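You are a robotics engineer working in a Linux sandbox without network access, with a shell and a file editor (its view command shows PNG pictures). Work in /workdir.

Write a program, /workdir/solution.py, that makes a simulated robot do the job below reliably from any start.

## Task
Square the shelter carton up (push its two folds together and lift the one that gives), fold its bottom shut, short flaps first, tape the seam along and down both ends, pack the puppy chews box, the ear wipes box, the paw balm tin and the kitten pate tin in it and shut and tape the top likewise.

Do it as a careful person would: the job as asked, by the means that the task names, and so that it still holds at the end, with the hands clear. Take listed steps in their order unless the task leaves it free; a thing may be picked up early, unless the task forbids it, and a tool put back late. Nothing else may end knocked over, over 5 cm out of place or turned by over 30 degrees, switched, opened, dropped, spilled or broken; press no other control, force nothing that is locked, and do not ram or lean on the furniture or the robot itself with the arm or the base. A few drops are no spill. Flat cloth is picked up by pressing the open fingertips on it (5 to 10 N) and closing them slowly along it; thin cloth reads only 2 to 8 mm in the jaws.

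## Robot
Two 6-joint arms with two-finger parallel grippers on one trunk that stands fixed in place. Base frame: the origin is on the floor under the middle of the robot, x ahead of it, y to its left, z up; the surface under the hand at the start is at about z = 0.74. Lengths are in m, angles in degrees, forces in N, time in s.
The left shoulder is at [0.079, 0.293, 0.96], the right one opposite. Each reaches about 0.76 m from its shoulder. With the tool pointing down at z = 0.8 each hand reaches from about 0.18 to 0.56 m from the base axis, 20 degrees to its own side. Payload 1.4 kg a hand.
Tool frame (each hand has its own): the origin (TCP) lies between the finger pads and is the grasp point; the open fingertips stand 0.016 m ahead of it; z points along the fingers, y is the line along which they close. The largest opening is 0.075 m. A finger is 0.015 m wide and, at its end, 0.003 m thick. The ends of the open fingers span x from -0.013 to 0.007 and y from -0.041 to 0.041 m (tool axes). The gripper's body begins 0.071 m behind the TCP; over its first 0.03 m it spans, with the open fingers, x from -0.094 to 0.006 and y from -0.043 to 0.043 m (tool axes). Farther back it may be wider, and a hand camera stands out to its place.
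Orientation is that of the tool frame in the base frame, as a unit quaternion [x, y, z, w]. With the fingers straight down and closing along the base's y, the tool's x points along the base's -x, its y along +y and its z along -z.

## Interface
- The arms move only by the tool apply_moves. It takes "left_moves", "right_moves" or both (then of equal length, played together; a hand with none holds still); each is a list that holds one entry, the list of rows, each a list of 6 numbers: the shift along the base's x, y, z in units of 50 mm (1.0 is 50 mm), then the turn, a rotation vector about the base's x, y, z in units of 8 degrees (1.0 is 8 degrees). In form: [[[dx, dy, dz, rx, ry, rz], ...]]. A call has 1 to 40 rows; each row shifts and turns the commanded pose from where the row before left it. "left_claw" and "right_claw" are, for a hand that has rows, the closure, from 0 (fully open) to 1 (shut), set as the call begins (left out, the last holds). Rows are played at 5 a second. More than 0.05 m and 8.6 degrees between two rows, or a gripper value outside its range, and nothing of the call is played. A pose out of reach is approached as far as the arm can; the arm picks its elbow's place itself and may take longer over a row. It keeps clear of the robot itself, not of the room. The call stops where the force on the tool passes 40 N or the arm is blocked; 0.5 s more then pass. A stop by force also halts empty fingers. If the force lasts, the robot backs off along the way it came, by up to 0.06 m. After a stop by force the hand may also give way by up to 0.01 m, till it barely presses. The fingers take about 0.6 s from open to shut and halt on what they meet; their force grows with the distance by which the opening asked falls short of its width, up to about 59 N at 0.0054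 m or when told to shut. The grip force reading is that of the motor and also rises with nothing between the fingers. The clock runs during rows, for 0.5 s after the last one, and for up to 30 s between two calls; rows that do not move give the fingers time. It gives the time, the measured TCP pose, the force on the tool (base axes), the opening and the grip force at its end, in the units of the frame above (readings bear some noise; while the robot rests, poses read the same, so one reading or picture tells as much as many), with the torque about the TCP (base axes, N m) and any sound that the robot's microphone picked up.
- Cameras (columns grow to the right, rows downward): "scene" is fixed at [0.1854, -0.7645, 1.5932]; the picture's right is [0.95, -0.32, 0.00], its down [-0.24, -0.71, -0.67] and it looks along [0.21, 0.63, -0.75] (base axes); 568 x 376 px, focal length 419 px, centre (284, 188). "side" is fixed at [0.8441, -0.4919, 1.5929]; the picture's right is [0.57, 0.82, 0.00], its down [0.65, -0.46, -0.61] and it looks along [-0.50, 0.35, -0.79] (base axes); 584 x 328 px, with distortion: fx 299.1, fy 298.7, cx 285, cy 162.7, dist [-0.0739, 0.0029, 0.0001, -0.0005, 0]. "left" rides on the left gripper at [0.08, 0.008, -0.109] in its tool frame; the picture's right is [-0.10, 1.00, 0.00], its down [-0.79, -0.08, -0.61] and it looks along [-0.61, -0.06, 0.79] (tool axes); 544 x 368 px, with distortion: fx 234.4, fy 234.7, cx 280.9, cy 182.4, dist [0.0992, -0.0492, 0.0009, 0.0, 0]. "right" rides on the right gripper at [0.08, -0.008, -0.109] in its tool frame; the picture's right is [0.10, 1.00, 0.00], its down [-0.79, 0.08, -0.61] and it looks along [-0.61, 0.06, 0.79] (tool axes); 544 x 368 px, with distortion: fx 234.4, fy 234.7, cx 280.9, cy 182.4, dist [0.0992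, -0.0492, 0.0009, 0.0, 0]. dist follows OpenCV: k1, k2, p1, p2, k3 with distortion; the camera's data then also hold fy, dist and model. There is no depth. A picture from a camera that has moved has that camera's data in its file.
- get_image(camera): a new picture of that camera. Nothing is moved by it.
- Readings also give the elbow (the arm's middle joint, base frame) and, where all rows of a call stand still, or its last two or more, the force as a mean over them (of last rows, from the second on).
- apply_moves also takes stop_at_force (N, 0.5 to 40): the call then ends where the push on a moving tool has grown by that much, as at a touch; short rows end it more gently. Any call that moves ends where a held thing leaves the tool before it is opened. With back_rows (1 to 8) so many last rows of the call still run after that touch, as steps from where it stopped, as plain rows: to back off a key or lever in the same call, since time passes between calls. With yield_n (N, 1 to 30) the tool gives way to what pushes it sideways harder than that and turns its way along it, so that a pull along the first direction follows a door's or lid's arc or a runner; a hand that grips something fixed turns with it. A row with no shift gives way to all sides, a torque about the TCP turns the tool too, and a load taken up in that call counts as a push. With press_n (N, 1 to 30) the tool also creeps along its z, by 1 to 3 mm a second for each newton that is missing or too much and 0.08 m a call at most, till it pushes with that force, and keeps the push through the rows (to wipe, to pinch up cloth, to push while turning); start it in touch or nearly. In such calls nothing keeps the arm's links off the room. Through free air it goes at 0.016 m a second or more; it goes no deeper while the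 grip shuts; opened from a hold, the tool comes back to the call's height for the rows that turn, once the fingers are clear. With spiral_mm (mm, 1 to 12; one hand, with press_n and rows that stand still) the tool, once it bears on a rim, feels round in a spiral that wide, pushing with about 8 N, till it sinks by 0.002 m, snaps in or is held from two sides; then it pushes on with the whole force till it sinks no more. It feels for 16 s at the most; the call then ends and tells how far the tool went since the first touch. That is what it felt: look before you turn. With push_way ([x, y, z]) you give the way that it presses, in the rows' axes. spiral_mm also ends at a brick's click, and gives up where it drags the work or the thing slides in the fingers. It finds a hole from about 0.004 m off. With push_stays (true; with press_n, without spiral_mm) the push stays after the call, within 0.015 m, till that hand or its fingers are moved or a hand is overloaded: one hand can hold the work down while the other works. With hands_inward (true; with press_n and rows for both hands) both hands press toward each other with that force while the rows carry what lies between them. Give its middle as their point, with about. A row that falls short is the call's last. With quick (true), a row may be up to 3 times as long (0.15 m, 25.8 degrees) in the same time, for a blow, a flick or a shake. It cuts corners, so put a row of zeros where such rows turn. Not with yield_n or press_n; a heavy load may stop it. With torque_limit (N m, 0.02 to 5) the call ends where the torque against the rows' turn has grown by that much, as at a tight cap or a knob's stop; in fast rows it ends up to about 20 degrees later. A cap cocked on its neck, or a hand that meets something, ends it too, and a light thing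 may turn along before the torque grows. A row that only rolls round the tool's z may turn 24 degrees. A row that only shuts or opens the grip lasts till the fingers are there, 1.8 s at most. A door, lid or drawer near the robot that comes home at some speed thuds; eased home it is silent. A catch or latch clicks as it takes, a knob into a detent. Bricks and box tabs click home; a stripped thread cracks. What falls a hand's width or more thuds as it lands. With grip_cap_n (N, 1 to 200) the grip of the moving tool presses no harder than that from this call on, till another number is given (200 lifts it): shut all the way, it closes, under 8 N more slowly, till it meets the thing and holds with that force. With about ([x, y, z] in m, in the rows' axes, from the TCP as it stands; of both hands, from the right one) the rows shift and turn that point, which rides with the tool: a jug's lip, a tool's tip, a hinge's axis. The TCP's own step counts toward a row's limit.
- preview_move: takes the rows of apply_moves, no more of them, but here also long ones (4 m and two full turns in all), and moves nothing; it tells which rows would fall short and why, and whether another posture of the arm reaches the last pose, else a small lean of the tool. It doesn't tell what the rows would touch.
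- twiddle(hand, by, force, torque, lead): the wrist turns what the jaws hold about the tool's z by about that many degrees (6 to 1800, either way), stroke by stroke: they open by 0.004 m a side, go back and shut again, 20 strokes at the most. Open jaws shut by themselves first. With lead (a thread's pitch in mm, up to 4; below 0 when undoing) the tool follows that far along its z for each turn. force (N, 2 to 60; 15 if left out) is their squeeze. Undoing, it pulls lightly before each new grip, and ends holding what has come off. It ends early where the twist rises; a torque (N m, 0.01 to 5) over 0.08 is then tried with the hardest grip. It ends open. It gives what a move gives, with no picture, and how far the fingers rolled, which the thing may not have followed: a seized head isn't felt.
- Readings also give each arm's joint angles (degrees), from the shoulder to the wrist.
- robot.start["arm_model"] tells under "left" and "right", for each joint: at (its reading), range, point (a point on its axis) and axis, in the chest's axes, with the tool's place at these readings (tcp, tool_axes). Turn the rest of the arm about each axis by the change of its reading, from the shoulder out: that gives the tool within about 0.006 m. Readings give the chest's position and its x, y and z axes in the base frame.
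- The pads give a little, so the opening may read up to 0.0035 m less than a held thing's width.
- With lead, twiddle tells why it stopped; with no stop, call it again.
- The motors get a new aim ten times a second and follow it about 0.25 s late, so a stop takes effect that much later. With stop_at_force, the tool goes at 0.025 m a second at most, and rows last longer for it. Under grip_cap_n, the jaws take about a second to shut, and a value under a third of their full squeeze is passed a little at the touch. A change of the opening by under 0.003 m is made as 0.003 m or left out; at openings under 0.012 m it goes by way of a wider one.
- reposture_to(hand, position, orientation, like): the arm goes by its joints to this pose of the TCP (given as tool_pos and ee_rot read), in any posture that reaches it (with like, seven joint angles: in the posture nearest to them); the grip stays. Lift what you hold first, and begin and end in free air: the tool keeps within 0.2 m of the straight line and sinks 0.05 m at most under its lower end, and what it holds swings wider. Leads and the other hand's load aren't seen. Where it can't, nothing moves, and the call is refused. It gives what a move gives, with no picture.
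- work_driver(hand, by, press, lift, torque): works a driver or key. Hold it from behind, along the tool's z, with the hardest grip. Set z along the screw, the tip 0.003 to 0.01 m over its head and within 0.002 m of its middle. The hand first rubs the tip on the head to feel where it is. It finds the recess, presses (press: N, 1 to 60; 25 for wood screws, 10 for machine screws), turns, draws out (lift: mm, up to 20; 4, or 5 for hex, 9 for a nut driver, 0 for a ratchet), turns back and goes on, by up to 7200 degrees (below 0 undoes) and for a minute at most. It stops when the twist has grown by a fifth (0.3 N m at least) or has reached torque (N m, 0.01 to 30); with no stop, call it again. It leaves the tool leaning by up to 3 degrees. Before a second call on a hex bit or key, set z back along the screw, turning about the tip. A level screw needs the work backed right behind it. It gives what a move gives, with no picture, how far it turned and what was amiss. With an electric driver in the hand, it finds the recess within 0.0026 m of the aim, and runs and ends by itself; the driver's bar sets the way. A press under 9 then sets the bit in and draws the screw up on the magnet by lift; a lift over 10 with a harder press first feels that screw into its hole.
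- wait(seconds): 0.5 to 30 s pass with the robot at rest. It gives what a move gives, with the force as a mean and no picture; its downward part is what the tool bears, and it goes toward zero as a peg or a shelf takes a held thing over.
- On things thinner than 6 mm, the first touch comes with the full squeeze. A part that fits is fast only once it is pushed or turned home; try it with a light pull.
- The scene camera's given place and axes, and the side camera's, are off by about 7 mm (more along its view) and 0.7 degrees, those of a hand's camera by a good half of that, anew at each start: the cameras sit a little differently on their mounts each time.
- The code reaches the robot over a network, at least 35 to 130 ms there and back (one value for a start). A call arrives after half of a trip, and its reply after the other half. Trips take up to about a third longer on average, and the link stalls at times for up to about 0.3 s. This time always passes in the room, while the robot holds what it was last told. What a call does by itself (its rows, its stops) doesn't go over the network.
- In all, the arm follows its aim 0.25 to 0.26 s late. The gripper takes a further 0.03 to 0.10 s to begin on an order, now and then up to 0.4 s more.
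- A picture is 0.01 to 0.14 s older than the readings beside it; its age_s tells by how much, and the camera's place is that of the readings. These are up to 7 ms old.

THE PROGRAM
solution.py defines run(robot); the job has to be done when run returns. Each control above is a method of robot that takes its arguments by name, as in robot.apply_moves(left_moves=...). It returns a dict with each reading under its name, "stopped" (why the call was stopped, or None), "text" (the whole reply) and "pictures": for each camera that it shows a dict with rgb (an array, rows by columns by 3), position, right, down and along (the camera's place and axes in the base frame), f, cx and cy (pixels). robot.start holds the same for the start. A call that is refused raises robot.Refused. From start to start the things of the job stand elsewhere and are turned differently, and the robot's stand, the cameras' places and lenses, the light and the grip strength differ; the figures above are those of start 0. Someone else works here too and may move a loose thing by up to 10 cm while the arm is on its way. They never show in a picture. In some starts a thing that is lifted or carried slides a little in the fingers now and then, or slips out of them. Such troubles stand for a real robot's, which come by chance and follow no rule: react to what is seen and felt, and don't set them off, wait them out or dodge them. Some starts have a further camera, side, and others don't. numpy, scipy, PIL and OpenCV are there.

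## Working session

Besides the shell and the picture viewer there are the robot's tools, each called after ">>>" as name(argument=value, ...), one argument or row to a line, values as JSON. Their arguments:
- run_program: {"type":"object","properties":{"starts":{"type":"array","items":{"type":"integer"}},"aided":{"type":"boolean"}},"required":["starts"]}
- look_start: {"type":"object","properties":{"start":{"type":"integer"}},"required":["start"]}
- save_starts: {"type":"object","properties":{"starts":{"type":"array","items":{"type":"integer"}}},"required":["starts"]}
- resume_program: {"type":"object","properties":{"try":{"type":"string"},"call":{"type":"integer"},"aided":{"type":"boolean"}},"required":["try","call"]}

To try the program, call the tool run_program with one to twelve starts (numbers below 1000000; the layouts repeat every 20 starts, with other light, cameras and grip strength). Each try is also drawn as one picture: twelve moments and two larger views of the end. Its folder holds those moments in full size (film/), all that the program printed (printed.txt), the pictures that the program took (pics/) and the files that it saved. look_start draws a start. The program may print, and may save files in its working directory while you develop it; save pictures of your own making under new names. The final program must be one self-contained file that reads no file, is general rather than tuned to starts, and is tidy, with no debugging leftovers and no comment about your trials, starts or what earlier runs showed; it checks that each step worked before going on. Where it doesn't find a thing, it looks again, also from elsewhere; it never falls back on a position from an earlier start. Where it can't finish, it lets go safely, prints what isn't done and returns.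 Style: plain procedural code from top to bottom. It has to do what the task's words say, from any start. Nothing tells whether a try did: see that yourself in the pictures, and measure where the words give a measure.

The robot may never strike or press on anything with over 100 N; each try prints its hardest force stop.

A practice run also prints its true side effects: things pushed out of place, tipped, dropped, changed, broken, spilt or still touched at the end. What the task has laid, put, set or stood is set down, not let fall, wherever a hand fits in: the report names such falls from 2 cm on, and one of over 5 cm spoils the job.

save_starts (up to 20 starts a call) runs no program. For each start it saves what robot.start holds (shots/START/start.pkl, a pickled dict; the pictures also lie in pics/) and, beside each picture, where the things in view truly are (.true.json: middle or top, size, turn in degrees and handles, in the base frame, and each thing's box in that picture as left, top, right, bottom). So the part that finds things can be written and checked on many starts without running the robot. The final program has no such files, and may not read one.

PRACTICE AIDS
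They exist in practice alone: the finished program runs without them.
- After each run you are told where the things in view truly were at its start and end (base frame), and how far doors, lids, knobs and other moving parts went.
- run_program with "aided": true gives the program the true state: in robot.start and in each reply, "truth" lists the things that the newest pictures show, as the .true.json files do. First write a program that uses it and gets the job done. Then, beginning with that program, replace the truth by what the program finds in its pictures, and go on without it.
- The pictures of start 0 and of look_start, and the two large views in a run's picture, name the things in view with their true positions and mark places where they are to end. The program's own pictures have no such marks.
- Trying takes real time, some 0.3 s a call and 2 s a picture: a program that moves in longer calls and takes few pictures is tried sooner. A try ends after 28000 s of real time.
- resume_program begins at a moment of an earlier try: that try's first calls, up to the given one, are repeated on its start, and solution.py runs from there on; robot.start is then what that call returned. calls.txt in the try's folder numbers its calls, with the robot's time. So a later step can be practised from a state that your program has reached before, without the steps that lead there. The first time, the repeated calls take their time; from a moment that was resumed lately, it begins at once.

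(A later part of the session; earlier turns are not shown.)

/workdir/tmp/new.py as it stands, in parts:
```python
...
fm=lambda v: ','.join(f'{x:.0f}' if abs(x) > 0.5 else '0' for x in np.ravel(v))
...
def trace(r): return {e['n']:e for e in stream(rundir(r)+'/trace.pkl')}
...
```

```bash
cd /workdir && ls runs | tail -30 && cat runs/090_start248/sum.txt | head -120
```

```text
082_start55
082_start60
082_start64
082_start67
082_start81
083_start36
083_start38
083_start39
083_start42
083_start45
083_start50
083_start51
083_start52
083_start66
083_start67
083_start68
083_start77
084_start45
090_start208
090_start210
090_start222
090_start227
090_start236
090_start237
090_start241
090_start243
090_start248
090_start249
090_start255
090_start261
[0@0]   39 calibrated 0.77 look 0.00 err 0,-3,0
[1@45][2@55][3@55][4@65][5@105][6@127][7@138][8@150][9@170]   183 gauge 1,-4,-1,-2,-2 -> 0,2,5,4,3
[10@230][11@273][12@295]   *301 drag_good chews moved 43,-95,0
   *322 lower_in carton moved 10,1,0 y5
[13@327]   340 DISPLACED 0.70
   387 pick wipes right 86,-12,0 False
   391 spot ear wipes box FAILED
   !432 lower_in stopped: stopped in row 5 (right hand): the force on the tool passed i
   !456 lower_in stopped: stopped in row 5 (right hand): the force on the tool passed i
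   !480 lower_in stopped: stopped in row 5 (right hand): the force on the tool passed i
[14@483]   *496 travel balm slid -14,-15,270
   !496 travel stopped: stopped in row 14 (right hand): the held thing left the tool; heard: thud
   496 SLIPPED paw balm tin
[15@505][16@523][17@540][18@554][19@574]   587 gauge 0,-4,3,3,4 -> 2,1,3,3,4
[20@633]END @646 t1452
```

```bash
cd /workdir && cat src/g_goods.py && wc -l src/*
```

```text
# ---------------------------------------------------------------- handling the goods

# Where each good goes: to the right of the carton's middle, and away from the robot.
SLOTS = {'puppy chews box': (-0.05, 0.037), 'ear wipes box': (0.039, 0.04),
         'paw balm tin': (-0.04, -0.025), 'kitten pate tin': (0.03, -0.02)}
GRIPS = {'box': 15, 'tin': 25}
TILTS, LEANS = (0, 10, -10, 20, -20, 30, -30, -42), (0, 8, -8, 15, -15)


def raised(pose, height):
    return pose[0] + height * Z, pose[1]


def drawn_back(pose, distance):
    """The pose moved up between the fingers."""
    closing = pose[1][:, 1]
    return pose[0] + distance * unit(Z - closing[2] * closing), pose[1]


def withdrawn(hand, distance):
    """The hand's pose drawn back by this distance, or by as much of it as the arm can."""
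    poses = [drawn_back(tool(hand), share * distance) for share in (1, 0.7, 0.4, 0.2, 0)]
    return next((pose for pose in poses if freedom(hand, pose) > 0), poses[-1])


def hand_on_good(name, place, yaw, tilt, lean=0):
    """The tool's pose on a good: the fingers close along yaw near its top, tilted about that line and leaning along it."""
    half = half_sizes(name)
    R = turn(yaw * Z) @ turn(lean * Y) @ turn(tilt * X) @ frame(-Z, Y)
    return place + (half[2] - 0.011 - 0.4 * half[0] * abs(sin(lean))) * Z - FINGER * R[:, 2], R


def grasp_ease(hand, name, pose):
    """How well a hand can come down to this pose round a good, with room for its open fingers."""
    width, others = 2 * half_sizes(name)[0] + 0.018, things_about(name) + carton_boxes()
    score = ease(hand, [pose, drawn_back(pose, 0.05)], width, others)
    return score if score < 0 else min(score, box_gaps(arm_balls(hand, *pose, width), boxes(*others)).min() / 0.008 + 0.5)


def grasps(hand, name, place, R, tilts, leans=(0,)):
    """The ways to take a good that lies at this pose, the best first: score, hand, yaw, tilt and lean of each."""
    yaws = atan(R[1, 0], R[0, 0]) + np.arange(0, 360, 20 if is_round(name) else 180)
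    return sorted(((min(grasp_ease(hand, name, hand_on_good(name, place, yaw, tilt, lean)), 2 - abs(tilt - tilts[0]) / 50 - abs(lean) / 25),
                    hand, yaw, tilt, lean) for yaw, tilt, lean in itertools.product(yaws, tilts, leans)), reverse=True)


def good_balls(name, place, yaw):
    half = half_sizes(name)
    corners = np.column_stack([block(half - 0.013) * (0.7 if is_round(name) else 1), np.full(8, 0.013)])
    return placed(np.vstack([corners, corners * [1, 0, 1, 1]]), place, turn(yaw * Z))


def pick(name, hand, *style):
    """Takes a good from the table, if a last look shows it still in its place; tells whether the hand has it."""
    place, width = STATE['things'][name][0], 2 * half_sizes(name)[0]
    rest(OTHER[hand])
    travel(hand, drawn_back(hand_on_good(name, place, *style), 0.055), claw=claw_for(width + 0.018))
    if not spot(photograph(hand), name, place, 0.15) or np.linalg.norm(STATE['things'][name][0] - place) > 0.016:
        return False
    place = (place + STATE['things'][name][0]) / 2
    pose = hand_on_good(name, place, *style)
    if move({hand: [drawn_back(pose, 0.03), pose]}, step=0.016) and np.linalg.norm(tool(hand)[0] - pose[0]) < 0.008:
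        grip(hand, 1, pause=6, grip_cap_n=GRIPS[name.split()[-1]])
        if holds(hand, width) and opening(hand) < width + 0.005 + 0.02 * abs(sin(style[2])):
            take_up(hand, name, width, good_balls(name, place, style[0]))
            move({hand: [drawn_back(pose, 0.045)]}, step=0.016)
            return True
    grip(hand, claw_for(width + 0.018))
    move({hand: [drawn_back(pose, 0.055)]})
    return False


def free_places(name, near, yaws, zones, within=0.35):
    """Places on the table, the nearest first, each with a yaw at which a good is clear of the other things and of the zones."""
    cells = GRID[::4, ::4][on_work_strip(GRID[::4, ::4], 0.035)]
    shape = boxes(*things_about(name), *carton_boxes(), *STATE['room'][1:], CLUTTER, *zones)
    for cell in sorted(cells[np.linalg.norm(cells - near[:2], axis=1) < within], key=lambda cell: np.linalg.norm(cell - near[:2])):
        place = vec(*cell, TABLE + half_sizes(name)[2])
        yield from ((place, yaw) for yaw in yaws if box_gaps(good_balls(name, place, yaw), shape).min() > 0.015)


def drag_good(name):
    """Drags a good under the shut fingertips to where a hand can take it well; tells whether there was a way to try."""
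    (start, R), others = STATE['things'][name], things_about(name) + carton_boxes()
    yaw, shape = atan(R[1, 0], R[0, 0]), boxes(*others, *STATE['room'][1:])

    def way(place, hand, *style):
        axes, pull = hand_on_good(name, place, *style)[1], 2 * unit(place - start) - 5 * Z
        return [touch(hand, point + (half_sizes(name)[2] + up) * Z, axes, force) for point, up, force in
                ((start, 0.04, 0 * Z), (start, 0.002, 0 * Z), (start, 0, -5 * Z), (place, 0, pull), (place, 0.002, 0 * Z), (place, 0.04, 0 * Z))]

    for place, _ in free_places(name, start, [yaw], (), 0.12):
        passed = np.vstack([good_balls(name, point, yaw) for point in np.linspace(start, place, 5)[1:]])
        if (np.linalg.norm(place - start) > 0.025 and box_gaps(passed, shape).min() > 0.003
                and any(grasps(hand, name, place, R, TILTS)[0][0] > 1 for hand in SIDE)):
            score, hand, *style = max((min(ease(style[0], way(place, *style), things=others), 2 - abs(style[2]) / 40), *style)
                                      for style in itertools.product(SIDE, range(0, 360, 30), TILTS))
            if score > 0.3:
                rest(OTHER[hand])
                travel(hand, way(place, hand, *style)[0], claw=1)
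                move({hand: way(place, hand, *style)[1:]}, step=0.01)
                STATE['things'][name] = place, R
                look_at(name)
                return True
    return False


def setting_down(name, place, yaw, tip, *style):
    """The tool's pose that sets a good down; one that stands on edge is tipped that far, so that it settles on its face."""
    half, R = half_sizes(name), turn(yaw * Z)
    (p, axes), swing = hand_on_good(name, 0 * Z, yaw, *style), turn(tip * R[:, 1])
    middle = place + R @ [-half[2] * sin(tip), 0, half[2] * (cos(tip) - 1) + half[0] * abs(sin(tip))]
    return middle + swing @ p, swing @ axes


def shift_good(name, near, zones=(), suits=lambda place, R: True):
    """Tries once to lay a good flat at a free place near a point, one that suits; tells whether there was a way to try."""
    options = sorted(grasp for hand in SIDE for grasp in grasps(hand, name, *STATE['things'][name], TILTS, LEANS))
    options = {(hand, tilt): (score, hand, yaw, tilt, lean) for score, hand, yaw, tilt, lean in options if score > 0.2}
    if not options:
        return drag_good(name)
    plans = ((grasp, place, yaw, tip) for grasp in sorted(options.values(), reverse=True)
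             for place, yaw in free_places(name, near, grasp[2] + vec(*sorted(range(-150, 181, 30), key=abs)), zones)
             for tip in ([0] if STATE['lies'][name] == FLAT else (45, -45))
             if grasp_ease(grasp[1], name, setting_down(name, place, yaw, tip, *grasp[3:])) >= 0.9 and suits(place, turn(yaw * Z)))
    plan = next(plans, None)
    if plan is None:
        return False
    (_, hand, *style), place, yaw, tip = plan
    picked = pick(name, hand, *style)
    if picked:
        pose = setting_down(name, place, yaw, tip, *style[1:])
        travel(hand, raised(pose, 0.045))
        move({hand: [raised(pose, height) for height in (0.014, 0.01, 0.006, 0.002)]}, step=0.016)
        release(0.01)
        STATE['things'][name], STATE['lies'][name] = (vec(*place[:2], TABLE + GOODS[name][1][2]), turn(yaw * Z)), FLAT
        move({hand: [drawn_back(pose, 0.06)]})
    if tip or not picked:
        look_at(name)
    return True


def way_in(name):
    """The score, tilt and poses with which the right hand can best lower a good to its slot between the upright flaps.

    It comes in upright over the seam and leans out to the slot on the way down."""
    carton, half, (right, away) = STATE['carton'], half_sizes(name), SLOTS[name]
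    along, across = seam_axes(carton)
    place = carton['middle'] + right * along + (CARD + half[2] + 0.009 - HALF_HEIGHT) * Z
    walls, ways = boxes(*carton_boxes()), []
    skews = (0, -8, 8, -16, 16) if is_round(name) else (0, -6, 6)
    for side, skew, tilt, lean in itertools.product((0, 180), skews, range(-18, 25, 6), range(-20, 21, 5)):
        way = [hand_on_good(name, place + share * away * across + height * Z, heading(carton) + side + skew, tilt, share * lean - (1 - share) * 8 * cos(side))
               for height, share in ((0.18, 0), (0.1, 0.5), (0.04, 1), (0, 1))]
        score = ease('right', way[::3], 0.06)
        if score > 0:
            balls = np.vstack([arm_balls('right', *pose, 2 * half[0] + 0.004) for pose in way[1:]])
            score = min(score, 0.5 + box_gaps(balls, walls).min() / 0.02)
        ways.append((score, tilt, way))
    return max(ways, key=lambda way: way[0])


def in_carton(name):
    """Whether a good shows on the carton's floor, from where the right hand is or from two other places."""
    carton, (colour, half) = STATE['carton'], GOODS[name]
    inside = (np.abs((GRID - carton['middle'][:2]) @ np.array(seam_axes(carton))[:, :2].T) < (HALF_LENGTH, HALF_WIDTH)).all(2)
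    others = (look_from('right', carton['middle'], around(carton['middle'], bearing, 75, 0.36)) for bearing in (-90, 180))
    return any(top_view(pics, 2 * (CARD + half[2]), colour)[0][inside].sum() * CELL ** 2 > 0.0005
               for pics in itertools.chain([photograph('right')], others))


def find_again(name, below):
    """Finds a thing that has left the hand above this point; a good that has landed in the carton stays there."""
    STATE['things'][name] = vec(*below[:2], TABLE + 0.02), np.eye(3)
    STATE['fallen'] |= {name} - {GUN}
    distance = np.linalg.norm((below - STATE['carton']['middle'])[:2])
    if distance < 0.25:
        look_at_carton()
    if distance < 0.13 and name in GOODS and upper_end(STATE['carton']) == 'top' and in_carton(name):
        del STATE['things'][name]
    else:
        look_at(name)


def lower_in(name, way):
    """Sets the good in the right hand down on the carton's floor and looks whether it is there."""
    travel('right', way[0])
    if move({'right': way[1:-1]}, step=0.02):
        move({'right': way[-1:]}, step=0.01)
    if np.linalg.norm(tool('right')[0] - way[-1][0]) > 0.03:
        move({'right': [pose for pose in way[::-1] if pose[0][2] > tool('right')[0][2]]})
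        raise Displaced('the way into the carton is blocked')
    release(0.008)
    move({'right': way[-2::-1]})
    if name not in STATE['fallen'] and not in_carton(name):
        find_again(name, way[-1][0])


def bring_within_reach(name, tilts, need):
    """Moves a good to where the right hand can take it, or else moves another good out of the way of that."""
    handy = STATE['bench'] + [-0.065, 0.21, 0]
    if not shift_good(name, handy, suits=lambda p, R: grasps('right', name, p, R, tilts)[0][0] > need + 0.5):
        zones = [(handy, np.eye(3), (0.07, 0.11, 0.1)), (STATE['things'][name][0], np.eye(3), (0.09, 0.09, 0.1))]
        gaps = {other: box_gaps(np.r_[p, 0.04][None], boxes(*zones)).min() for other, (p, _) in STATE['things'].items() if other not in (name, GUN)}
        any(shift_good(other, STATE['things'][other][0], zones) for other in sorted(gaps, key=gaps.get) if gaps[other] < 0)


def pack(name):
    """Puts a good into the carton with the right hand; if need be it is first brought within that hand's reach.

    The longer that takes, the more awkward a hold will do."""
    if name not in STATE['things']:
        return
    look_at(name)
    for tries in range(14):
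        if STATE['lies'][name] != FLAT and tries < 4 and shift_good(name, STATE['things'][name][0]):
            continue
        score, tilt, way = way_in(name)
        if score < 0.1:
            raise NoPosture('the hand does not fit into the carton')
        tilts = tilt - math.copysign(6, tilt) * vec(0, 1, -1, 2, -2, 3, -3, 4)[:4 + max(0, tries - 2)]
        need = np.interp(tries, (2, 8), (0.7, 0.1))
        score, *grasp = grasps('right', name, *STATE['things'][name], tilts, LEANS[:1 + tries // 3 * 2])[0]
        if score < need:
            bring_within_reach(name, tilts, need)
            continue
        check_carton(0.007)
        if pick(name, *grasp):
            lower_in(name, way)
        if name not in STATE['things']:
            return
        look_at(name)
    raise Failed(f'the {name} could not be packed')
   269 src/a_base.py
   190 src/b_move.py
   235 src/c_see.py
   149 src/d_survey.py
   145 src/e_things.py
   192 src/f_look.py
   235 src/g_goods.py
    92 src/h_gun.py
   403 src/i_carton.py
   206 src/j_tape.py
    79 src/k_run.py
  2195 total
```

```bash
cd /workdir && sed -n '/^## *295\b/,$p' runs/090_start248/log.txt | head -5; grep -n "" runs/090_start248/log.txt | sed -n '1,3p'; wc -l runs/090_start248/log.txt; cat tmp/new.py | head -80
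```

```text
1:## 0 find the things @0 t0
2:1 travel |r 246,-565,1052 F-1,0,0 | C 334,-217,747 y1 p0 r0 s2 b0,0,0,0 t0,0,0,0
3:2 survey |l 266,56,936 F0,-1,0 w0
684 runs/090_start248/log.txt
import pickle, json, glob, sys, os, time
for f in sorted(glob.glob('/workdir/src/*.py')): exec(open(f).read())
np.set_printoptions(precision=4, suppress=True, linewidth=200)
fm=lambda v: ','.join(f'{x:.0f}' if abs(x) > 0.5 else '0' for x in np.ravel(v))
def load_start(s): return pickle.load(open(f'/workdir/shots/{s}/start.pkl','rb'))
def start_truth(s):
    d={}
    for f in glob.glob(f'/workdir/shots/{s}/pics/*.true.json'):
        for t in json.load(open(f))['things']: d[t['name'].replace('shelter carton ','')]=t
    return d
class Fake: pass
def fresh(st):
    r=Fake(); r.start=st; STATE.clear()
    STATE.update(robot=r,reading=st,arms={h:dict(offsets=np.zeros(6),shift=np.zeros(3)) for h in SIDE},mounts={n:np.zeros(6) for n in st['pictures']},held={h:np.zeros((0,4)) for h in SIDE},aim={h:read_pose(h,st) for h in SIDE},things={})
def old_shot(f):
    f=f.rsplit('.',1)[0]; d=pickle.load(open(f+'.pkl','rb')); p=d['pic']; p['rgb']=cv2.imread(f+'.png')[...,::-1].copy(); STATE['reading']=d['last']; return prepared(f.split('_')[-1],p)
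def rundir(r): return sorted(glob.glob('/workdir/runs/'+(r.replace('_','_start') if '_' in r else r+'_*')))[0]
def stream(f):
    with open(f,'rb') as o:
        while True:
            try: yield pickle.load(o)
            except EOFError: return
def trace(r): return {e['n']:e for e in stream(rundir(r)+'/trace.pkl')}
def at_call(r,n):
    st=[e for e in stream(rundir(r)+'/states.pkl') if e[0]<=n][-1][2]; tr=trace(r); STATE.clear(); STATE.update(fallen=set(),lies={n:FLAT for n in (*GOODS,GUN)}); STATE.update(st,reading=tr[max(k for k in tr if k<=n)]['r'])
def shot(r,n):
    f=glob.glob(f'{rundir(r)}/s{n:03d}_*.pkl')[0]; d=pickle.load(open(f,'rb')); STATE.clear(); STATE.update(fallen=set(),lies={n:FLAT for n in (*GOODS,GUN)}); STATE.update(d['state'],reading=d['reading'])
    p=prepared(d['pic']['name'],dict(d['pic'],rgb=cv2.imread(f[:-3]+'png')[...,::-1].copy())); p['tr']=d['tr']; p['true']=d['carton']; return p
```

```bash
cd /workdir && awk '$1+0>=315 && $1+0<=345 || $1+0>=424 && $1+0<=436 || $1+0>=450 && $1+0<=460|| $1+0>=476 && $1+0<=508' runs/090_start248/log.txt | cut -c1-200; ls runs/090_start248 | head -100 | tr '\n' ' '
```

```text
315 travel |r 397,37,818 F0,1,0 w73
317 pick |r 398,36,764 F0,0,0
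318 pick |r 397,36,762 F0,1,0 w54
319 pick |r 395,35,806 F0,0,-2
   319 pick chews right 73,-18,0 True
320 travel |r 377,-127,955 F1,0,0
321 lower_in |r 419,-132,815 F-2,0,3 | C 366,-166,793 y-18 p90 r0 s89 b90,90,90,90 t1,1,-1,0
322 lower_in |r 412,-136,775 F-2,-1,8 | C 376,-165,792 y-13 p90 r0 s89 b90,90,90,90 t1,1,-2,0
323 release |r 413,-137,772 F-1,0,0 w63
324 lower_in |r 378,-125,954 F-1,-1,-1
326 travel |r 345,-203,1005 F1,1,0
328 travel |r 248,-577,1056 F-1,0,-1 | C 376,-165,792 y-13 p90 r-0 s89 b90,90,90,90 t1,1,-2,0
329 travel |l 347,209,878 F1,0,0 w75 | C 376,-165,792 y-13 p90 r0 s89 b90,90,90,90 t1,1,-2,0
331 travel |l 360,174,811 F0,1,0 w63
333 pick |l 359,175,756 F0,-1,0
334 pick |l 359,175,756 F0,0,0 w44
335 pick |l 357,176,800 F1,1,-1
   335 pick wipes left 116,0,0 True
336 travel |l 384,78,801 F1,0,0
337 shift_good |l 383,78,759 F-1,0,0
338 release |l 383,78,759 F0,2,0 w55
339 shift_good |l 385,77,815 F0,1,0
341 travel |l 323,-54,980 F-1,1,0
343 travel |r 301,-336,937 F-1,1,0
425 travel |r 394,32,809 F1,1,1 w63
427 pick |r 396,32,756 F0,-1,1
428 pick |r 396,32,755 F0,1,1 w44
429 pick |r 397,31,798 F0,0,-1
   429 pick wipes right 86,-18,0 True
430 travel |r 365,-206,948 F-1,0,-1
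431 lower_in |r 403,-216,807 F0,1,0
432 lower_in |r 408,-250,793 F1,0,5 | C 376,-165,792 y-13 p90 r-0 s89 b90,90,90,90 t1,1,-2,-8
433 lower_in |r 379,-194,953 F0,0,-2 | C 377,-166,792 y-13 p90 r-0 s89 b90,90,90,90 t1,1,-2,-1
434 travel |r 411,41,832 F-2,-2,-1 | C 377,-166,792 y-13 p90 r0 s89 b90,90,90,90 t1,1,-2,-1
435 put_back |r 410,42,762 F-3,-2,0
436 release |r 411,41,761 F0,-1,0 w65
451 pick |r 416,41,757 F-2,-2,0
452 pick |r 415,42,757 F0,0,1 w44
453 pick |r 413,42,798 F-1,-1,-1
   453 pick wipes right 85,-18,0 True
454 travel |r 370,-204,949 F2,2,0 | C 377,-166,792 y-13 p90 r-0 s89 b90,90,90,90 t1,1,-2,-1
455 lower_in |r 407,-214,808 F1,0,-1
456 lower_in |r 410,-251,791 F0,2,5 | C 379,-169,793 y-14 p90 r-0 s89 b90,90,90,90 t1,1,-2,-8
457 lower_in |r 378,-194,953 F0,0,-1 | C 380,-169,792 y-13 p90 r0 s89 b90,90,90,90 t1,1,-2,1
458 travel |r 424,54,831 F-2,-3,0
459 put_back |r 425,54,762 F0,1,0
460 release |r 425,54,762 F-1,0,0 w65
476 pick |r 425,54,756 F1,2,2 w44
477 pick |r 424,54,797 F0,0,0
   477 pick wipes right 84,-12,0 True
478 travel |r 371,-208,947 F-1,1,-1
479 lower_in |r 412,-217,806 F0,0,0 | C 380,-169,792 y-13 p90 r-0 s89 b90,90,90,90 t1,1,-2,1
480 lower_in |r 413,-236,785 F-1,1,6 | C 381,-169,792 y-13 p90 r-0 s89 b90,90,90,90 t1,1,-2,1
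481 release |r 414,-234,787 F0,-1,3 w53
482 lower_in |r 379,-205,952 F0,0,-1
484 travel |r 259,-571,1058 F-1,0,-1
485 travel |r 251,-575,1057 F-1,0,0
486 travel |l 308,97,876 F1,0,1 w75
489 travel |l 249,564,1049 F0,-1,-1
490 travel |r 304,52,815 F0,-1,0 w70 | C 381,-169,792 y-13 p90 r0 s89 b90,90,90,90 t1,1,-2,1
491 travel |r 306,51,814 F-1,-2,0
493 pick |r 309,50,760 F-1,0,1 | C 381,-169,792 y-13 p90 r-0 s89 b90,90,90,90 t1,1,-2,1
494 pick |r 308,51,759 F0,0,0 w50
495 pick |r 308,49,802 F0,1,-2
   495 pick balm right 160,-18,0 True
496 travel |r 439,-77,980 F0,0,1 | C 381,-172,792 y-14 p90 r0 s89 b90,90,90,90 t1,1,-1,1
497 release |r 439,-77,980 F0,1,-1 w59
498 recover_load |l 252,561,1049 F1,0,0 |r 441,-77,982 F2,1,1
499 travel |r 342,-291,982 F1,0,0 | C 381,-172,792 y-14 p90 r-0 s89 b90,90,90,90 t1,1,-1,1
500 travel |r 340,-289,981 F0,0,0
502 travel |l 356,-14,950 F1,1,0
506 travel |r 252,-572,1059 F0,2,-1 | C 381,-172,792 y-14 p90 r0 s89 b90,90,90,90 t1,1,-1,1
507 travel |r 252,-574,1056 F0,0,0
508 travel |l 296,163,877 F1,1,0 w75
calls.txt film film.png log.txt pics printed.txt s000_left.pkl s000_left.png s000_right.pkl s000_right.png s000_scene.pkl s000_scene.png s000_side.pkl s000_side.png s004_left.pkl s004_left.png s006_left.pkl s006_left.png s008_left.pkl s008_left.png s010_left.pkl s010_left.png s012_left.pkl s012_left.png s014_left.pkl s014_left.png s016_left.pkl s016_left.png s018_left.pkl s018_left.png s022_right.pkl s022_right.png s024_right.pkl s024_right.png s026_right.pkl s026_right.png s028_right.pkl s028_right.png s030_right.pkl s030_right.png s032_right.pkl s032_right.png s034_right.pkl s034_right.png s036_right.pkl s036_right.png s038_scene.pkl s038_scene.png s039_side.pkl s039_side.png s041_left.pkl s041_left.png s043_left.pkl s043_left.png s045_left.pkl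 s045_left.png s047_right.pkl s047_right.png s058_right.pkl s058_right.png s067_right.pkl s067_right.png s069_left.pkl s069_left.png s070_scene.pkl s070_scene.png s075_scene.pkl s075_scene.png s080_right.pkl s080_right.png s082_left.pkl s082_left.png s083_scene.pkl s083_scene.png s086_scene.pkl s086_scene.png s102_left.pkl s102_left.png s104_right.pkl s104_right.png s105_scene.pkl s105_scene.png s108_scene.pkl s108_scene.png s124_left.pkl s124_left.png s126_right.pkl s126_right.png s127_scene.pkl s127_scene.png s130_scene.pkl s130_scene.png s135_left.pkl s135_left.png s137_right.pkl s137_right.png s138_scene.pkl s138_scene.png s141_scene.pkl s141_scene.png 
```

```bash
cd /workdir && cat > tmp/q1.py <<'E'
exec(open('/workdir/tmp/new.py').read())
tr=trace('090_248')
print(tr[432].keys())
for n in (430,431,432,433,479,480,496):
    e=tr[n]; r=e['r']
    print(n,fm(1000*np.array(r['right_tool_pos'])),fm(r['right_joint angles']),fm(1000*np.array(r['right_elbow'])),r['stopped'])
    for k in e:
        if k not in('r','n','tr','truth'): 
            s=str(e[k]); print('   ',k,s[:420])
E
python3 tmp/q1.py; ls runs/090_start248 | grep "^s\(4[89]\|50\).*png" | tr '\n' ' '; cat src/b_move.py
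```

```text
dict_keys(['n', 'k', 'r'])
430 363,-207,962 19,0,0,108,56,81,-59 80,-293,1224 None
    k {'right_moves': [[[-0.13014445964234345, 0.015305425252008717, 0.5638616291612142, 0.11063191881594725, -0.22303173672721763, 0.6843204689573327], [-0.13014445964234345, 0.015305425252008717, 0.5638616291612142, 0.11063191881594725, -0.22303173672721763, 0.6843204689573327], [-0.16478176538313294, -0.044937849746189834, 0.5209242396726133, 0.08199756514365646, -0.27539246865592165, 0.6733361793024789], [-0.1647817653
431 400,-216,821 18,12,0,134,8,86,-62 132,-276,1218 None
    k {'right_moves': [[[0.07407466734759383, -0.01508126559646905, -0.3239094936975837, -0.0322211865568904, -0.14710392883123596, 0.0005631188735014424], [0.07407466734759383, -0.01508126559646905, -0.3239094936975837, -0.0322211865568904, -0.14710392883123596, 0.0005631188735014424], [0.07407466734759383, -0.01508126559646905, -0.3239094936975837, -0.0322211865568904, -0.14710392883123596, 0.0005631188735014424], [0.074
432 404,-247,808 19,16,0,136,4,98,-65 147,-270,1214 stopped in row 5 (right hand): the force on the tool passed its limit at 52 N (the readings are from after the stop); the commanded pose is now the measured one
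    k {'right_moves': [[[0.0006446421408943248, 0.00022002008544752538, -0.16033552007374127, 4.4616960806813435e-17, -1.7745943622282276e-16, 1.0337670075355214e-16], [0.0006446421408943248, 0.00022002008544752538, -0.16033552007374127, 4.4616960806813435e-17, -1.7745943622282276e-16, 1.0337670075355214e-16], [0.0006446421408943248, 0.00022002008544752538, -0.16033552007374127, 4.4616960806813435e-17, -1.7745943622282276e
433 377,-195,967 19,0,0,108,52,79,-58 81,-293,1224 None
    k {'right_moves': [[[0.13074780605739023, 0.346079529971238, 0.198165512763383, 0.706570514575053, -0.04266507830984385, 0.11662676588643242], [0.13074780605739023, 0.346079529971238, 0.198165512763383, 0.706570514575053, -0.04266507830984385, 0.11662676588643242], [-0.12251079598183019, 0.025446171394415774, 0.4077451231171292, 0.05388211162656428, 0.2445067070515192, -0.0007424318936731673], [-0.12251079598183019, 0.
479 408,-214,822 23,18,0,126,16,97,-63 152,-260,1212 None
    k {'right_moves': [[[0.07309137796923149, -0.015752275281386674, -0.32423832567803856, -0.017270650123934014, -0.14963999437276504, 0.0005100046847533693], [0.07309137796923149, -0.015752275281386674, -0.32423832567803856, -0.017270650123934014, -0.14963999437276504, 0.0005100046847533693], [0.07309137796923149, -0.015752275281386674, -0.32423832567803856, -0.017270650123934014, -0.14963999437276504, 0.0005100046847533
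480 410,-231,802 24,22,0,128,11,103,-66 168,-253,1205 stopped in row 5 (right hand): the force on the tool passed its limit at 43 N (the readings are from after the stop); the commanded pose is now the measured one
    k {'right_moves': [[[0.0006158505787186018, 0.00026387839793362566, -0.1602950196859045, -3.031064741120035e-16, 5.770125697394945e-16, 9.361156694331394e-17], [0.0006158505787186018, 0.00026387839793362566, -0.1602950196859045, -3.031064741120035e-16, 5.770125697394945e-16, 9.361156694331394e-17], [0.0006158505787186018, 0.00026387839793362566, -0.1602950196859045, -3.031064741120035e-16, 5.770125697394945e-16, 9.3611
496 434,-78,993 36,12,0,94,38,96,-24 121,-256,1218 stopped in row 14 (right hand): the held thing left the tool; the commanded pose is now the measured one
    k {'right_moves': [[[0.10795876995508547, 0.18248329682757913, 0.556211349194069, 0.15109015380158566, -0.028277279740074067, -0.0722620239704304], [0.10795876995508547, 0.18248329682757913, 0.556211349194069, 0.15109015380158566, -0.028277279740074067, -0.0722620239704304], [0.045686165705076665, 0.0929740043150401, 0.5856433697840135, 0.15186740714667046, -0.026274655709680683, -0.06959268667020949], [0.0456861657050
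s483_right.png s487_left.png s488_scene.png s492_right.png s501_right.png s503_left.png s504_scene.png s505_right.png s509_left.png 

# ---------------------------------------------------------------- moving

REST = vec(-55, 0, 85, 70, 90, 0)
ROW_UNITS = vec(0.05, 0.05, 0.05, 8, 8, 8)
EMPTY = np.zeros((0, 4))


def play(rows, options):
    """Makes one call to the robot and keeps track of the hands' aims; tells whether all rows were played in full."""
    reading = STATE['reading'] = STATE['robot'].apply_moves(**options, **{f'{hand}_moves': [rows[hand]] for hand in rows})
    through = not reading['stopped'] and not any('out of reach' in key for key in reading)
    for hand in rows:
        p, R = STATE['aim'][hand]
        for row in np.array(rows[hand]) * ROW_UNITS:
            p, R = p + row[:3], turn(row[3:]) @ R
        if not through:
            p, R = read_pose(hand, reading)
            p, R = touch(hand, p + FINGER * R[:, 2], R, -np.array(reading[hand + '_contact_force']))
            STATE['doubt'][hand] = 1
        STATE['aim'][hand] = p, R
    return through


def holds(hand, width):
    return opening(hand) > width - 0.007 and STATE['reading'][hand + '_grip_force'] > 3


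def move(ways, step=0.03, swing=7.0, pause=0, claw=None, **options):
    """Leads the hands through their lists of poses, in step with each other; tells whether they got through."""
    aims = {hand: [STATE['aim'][hand]] for hand in ways}
    for hand, way in ways.items():
        for pose in way:
            q = motor_angles(hand, *pose)
            if margin(q) < -15:
                raise NoPosture(f'the {hand} hand cannot reach its next pose')
            aims[hand].append(chain(hand, np.clip(q, Q_LOW + 0.5, Q_HIGH - 0.5))[:2])
    legs = {hand: [np.r_[b[0] - a[0], turn_between(a[1], b[1])] for a, b in zip(way, way[1:])]
            for hand, way in aims.items()}
    rows = {hand: [] for hand in ways}
    for together in zip(*legs.values()):
        count = 1 + int(max(max(np.linalg.norm(leg[:3]) / step, np.linalg.norm(leg[3:]) / swing) for leg in together))
        for hand, leg in zip(legs, together):
            rows[hand] += [(leg / count / ROW_UNITS).tolist()] * count
    for hand in ways:
        rows[hand] += [[0.0] * 6] * pause
        if claw is not None:
            options[hand + '_claw'] = claw
    through = all(play({hand: rows[hand][first:first + 40] for hand in ways}, options)
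                  for first in range(0, max(map(len, rows.values())), 40))
    load = STATE['load']
    if load and not holds(load['hand'], load['width']):
        raise Slipped(f"the {load['name']} slips out of the fingers")
    return through


def claw_for(width):
    return 1 - min(width / 0.075, 1.0)


def grip(hand, claw, pause=3, **options):
    move({hand: []}, pause=pause, claw=claw, **options)


def take_up(hand, name, width, balls):
    """Notes that a hand has gripped a thing, which these balls cover."""
    p, R = tool(hand)
    STATE['held'][hand] = placed(balls, -R.T @ p, R.T)
    STATE['load'] = dict(hand=hand, name=name, width=width, origin=(p, R), place=STATE['things'].pop(name))


def release(spare):
    """Opens the fingers by this much on what they hold."""
    load, STATE['load'] = STATE['load'], None
    STATE['held'][load['hand']] = EMPTY
    grip(load['hand'], claw_for(max(load['width'], opening(load['hand'])) + spare))


def body(hand, p, R, width=0.0):
    """Balls that cover the arm and what it holds."""
    return np.vstack([arm_balls(hand, p, R, max(width, opening(hand))), placed(STATE['held'][hand], p, R)])


def clearance(hand, width):
    """Gives a function that tells for a pose the arm's gaps: to each obstacle, to the other arm and to its own shoulder."""
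    other, shape = body(OTHER[hand], *tool(OTHER[hand])), boxes(*obstacles())
    shoulder = vec(0.06, 0.3 * SIDE[hand], 0.96, 0.048)[None]

    def gaps(p, R):
        balls = body(hand, p, R, width)
        return np.r_[box_gaps(balls, shape), ball_gap(balls, other), ball_gap(placed(hand_balls(0.0), p, R), shoulder)]

    return gaps


def route(hand, goal, width):
    """A free way by the joints from the hand's present aim to a pose, on which the fingers may open this wide.

    The wrist stays in front of the shoulder's upright axis, and the fingers never point straight up.
    Goods are carried low and over the table where that can be done."""
    start, end, clear = joints_for(hand, *STATE['aim'][hand]), motor_angles(hand, *goal), clearance(hand, width)

    def gaps(q):
        (p, R), (root, shoulder, *_, knuckle) = true_pose(hand, q), chain(hand, q)[2]
        return np.r_[TABLE + 0.32 - p[2], (p - STATE['edge']) @ STATE['inward'] - 0.02,
                     clear(p, R), (knuckle - root) @ unit(shoulder - root) - 0.03, sin(q[1:4].sum() / 2) - 0.3]

    def kept_low(q):
        p, R = true_pose(hand, q)
        return motor_angles(hand, vec(*p[:2], goal[0][2] + dice.random() * (TABLE + 0.28 - goal[0][2])), R)

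    def line(corners, pace):
        return np.vstack([np.linspace(a, b, int(np.abs(b - a).max() / pace) + 2)[1:] for a, b in zip(corners, corners[1:])])

    ends, dice = np.minimum(gaps(start), gaps(end)), np.random.default_rng(0)
    with_good = bool(STATE['load']) and STATE['load']['name'] in GOODS
    for (room, waived), attempt in itertools.product([(0.035, 0)] * with_good + [(0.035, 2), (0.015, 2), (0.015, 2)], range(500)):
        need = np.minimum(ends - 0.004, room)
        shares = np.sort(dice.random((min(attempt, 1 + attempt // 300), 6)), 0)
        corners = start + (end - start) * shares + dice.normal(0, 6 + attempt % 300 / 12, shares.shape)
        corners = [start, *(np.clip(q if waived else kept_low(q), Q_LOW + 8, Q_HIGH - 8) for q in corners), end]
        if all((gaps(q) >= need)[waived:].all() for q in itertools.chain(corners[1:-1], line(corners, 4))):
            return [true_pose(hand, q) for q in line(corners, 11)]
    raise Failed(f'the {hand} hand finds no free way')


def refine_aim(hand):
    """After a stop the robot's aim is known only roughly; it is averaged from where the hand comes to rest in free air."""
    (p, R), (place, axes), share = STATE['aim'][hand], read_pose(hand, STATE['reading']), STATE['doubt'][hand]
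    STATE['aim'][hand] = p + share * (place - p), turn(share * turn_between(R, axes)) @ R
    STATE['doubt'][hand] = share / (1 + share) * (share > 0.15)


def travel(hand, goal, claw=None):
    """Takes a hand through free air to a pose; fingers that are to be shut there are shut first."""
    if claw == 1 and opening(hand) > 0.01:
        grip(hand, 1, grip_cap_n=200)
    for _ in range(3):
        through = move({hand: route(hand, goal, 0 if claw is None else 0.075 * (1 - claw))}, step=0.045, swing=8.4, claw=claw)
        if through and STATE['doubt'][hand] and not len(STATE['held'][hand]):
            refine_aim(hand)
            move({hand: [goal]})
        p, R = tool(hand)
        if through or np.linalg.norm(p - goal[0]) < 0.012:
            return
        move({hand: [(p + 0.02 * (X + Z), R)]})
    raise Failed(f'the {hand} hand was stopped on its way')


def rest(hand):
    if np.abs(joints_for(hand, *STATE['aim'][hand]) - REST).max() > 1:
        travel(hand, true_pose(hand, REST))


def aimed_arm(hand, pose, width=0.0):
    """Balls that cover the arm where the robot itself reckons it to be when it is aimed at a pose."""
    return arm_balls(hand, *chain(hand, motor_angles(hand, *pose))[:2], width)


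def freedom(hand, pose, width=0.0):
    """How freely the arm can be aimed at a pose: by its joint limits, and by the distance that it keeps from its trunk."""
    score = margin(motor_angles(hand, *pose)) / 8
    return score if score < 0 else min(score, (box_gaps(aimed_arm(hand, pose, width), boxes(*TRUNK)).min() - 0.014) / 0.012)


def ease(hand, poses, width=0.0, things=()):
    """How well a hand can take all these poses: 1 or more with room to spare, below 0 not at all."""
    others, worst = boxes(*TRUNK, *STATE['room'], *things), np.inf
    for p, R in poses:
        worst = min(worst, freedom(hand, (p, R), width))
        if worst < 0:
            break
        balls = arm_balls(hand, p, R, width)
        worst = min(worst, box_gaps(balls[np.linalg.norm(balls[:, :3] - p, axis=1) > 0.05], others).min() / 0.008)
    return worst


def choose(options, score, what):
    """The first of the options that scores 1, else the best that is possible at all."""
    best, best_score = None, 0.1
    for option in options:
        value = score(option)
        if value >= 1:
            return option
        if value > best_score:
            best, best_score = option, value
    if best is None:
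        raise NoPosture(f'no posture to {what}')
    return best
```

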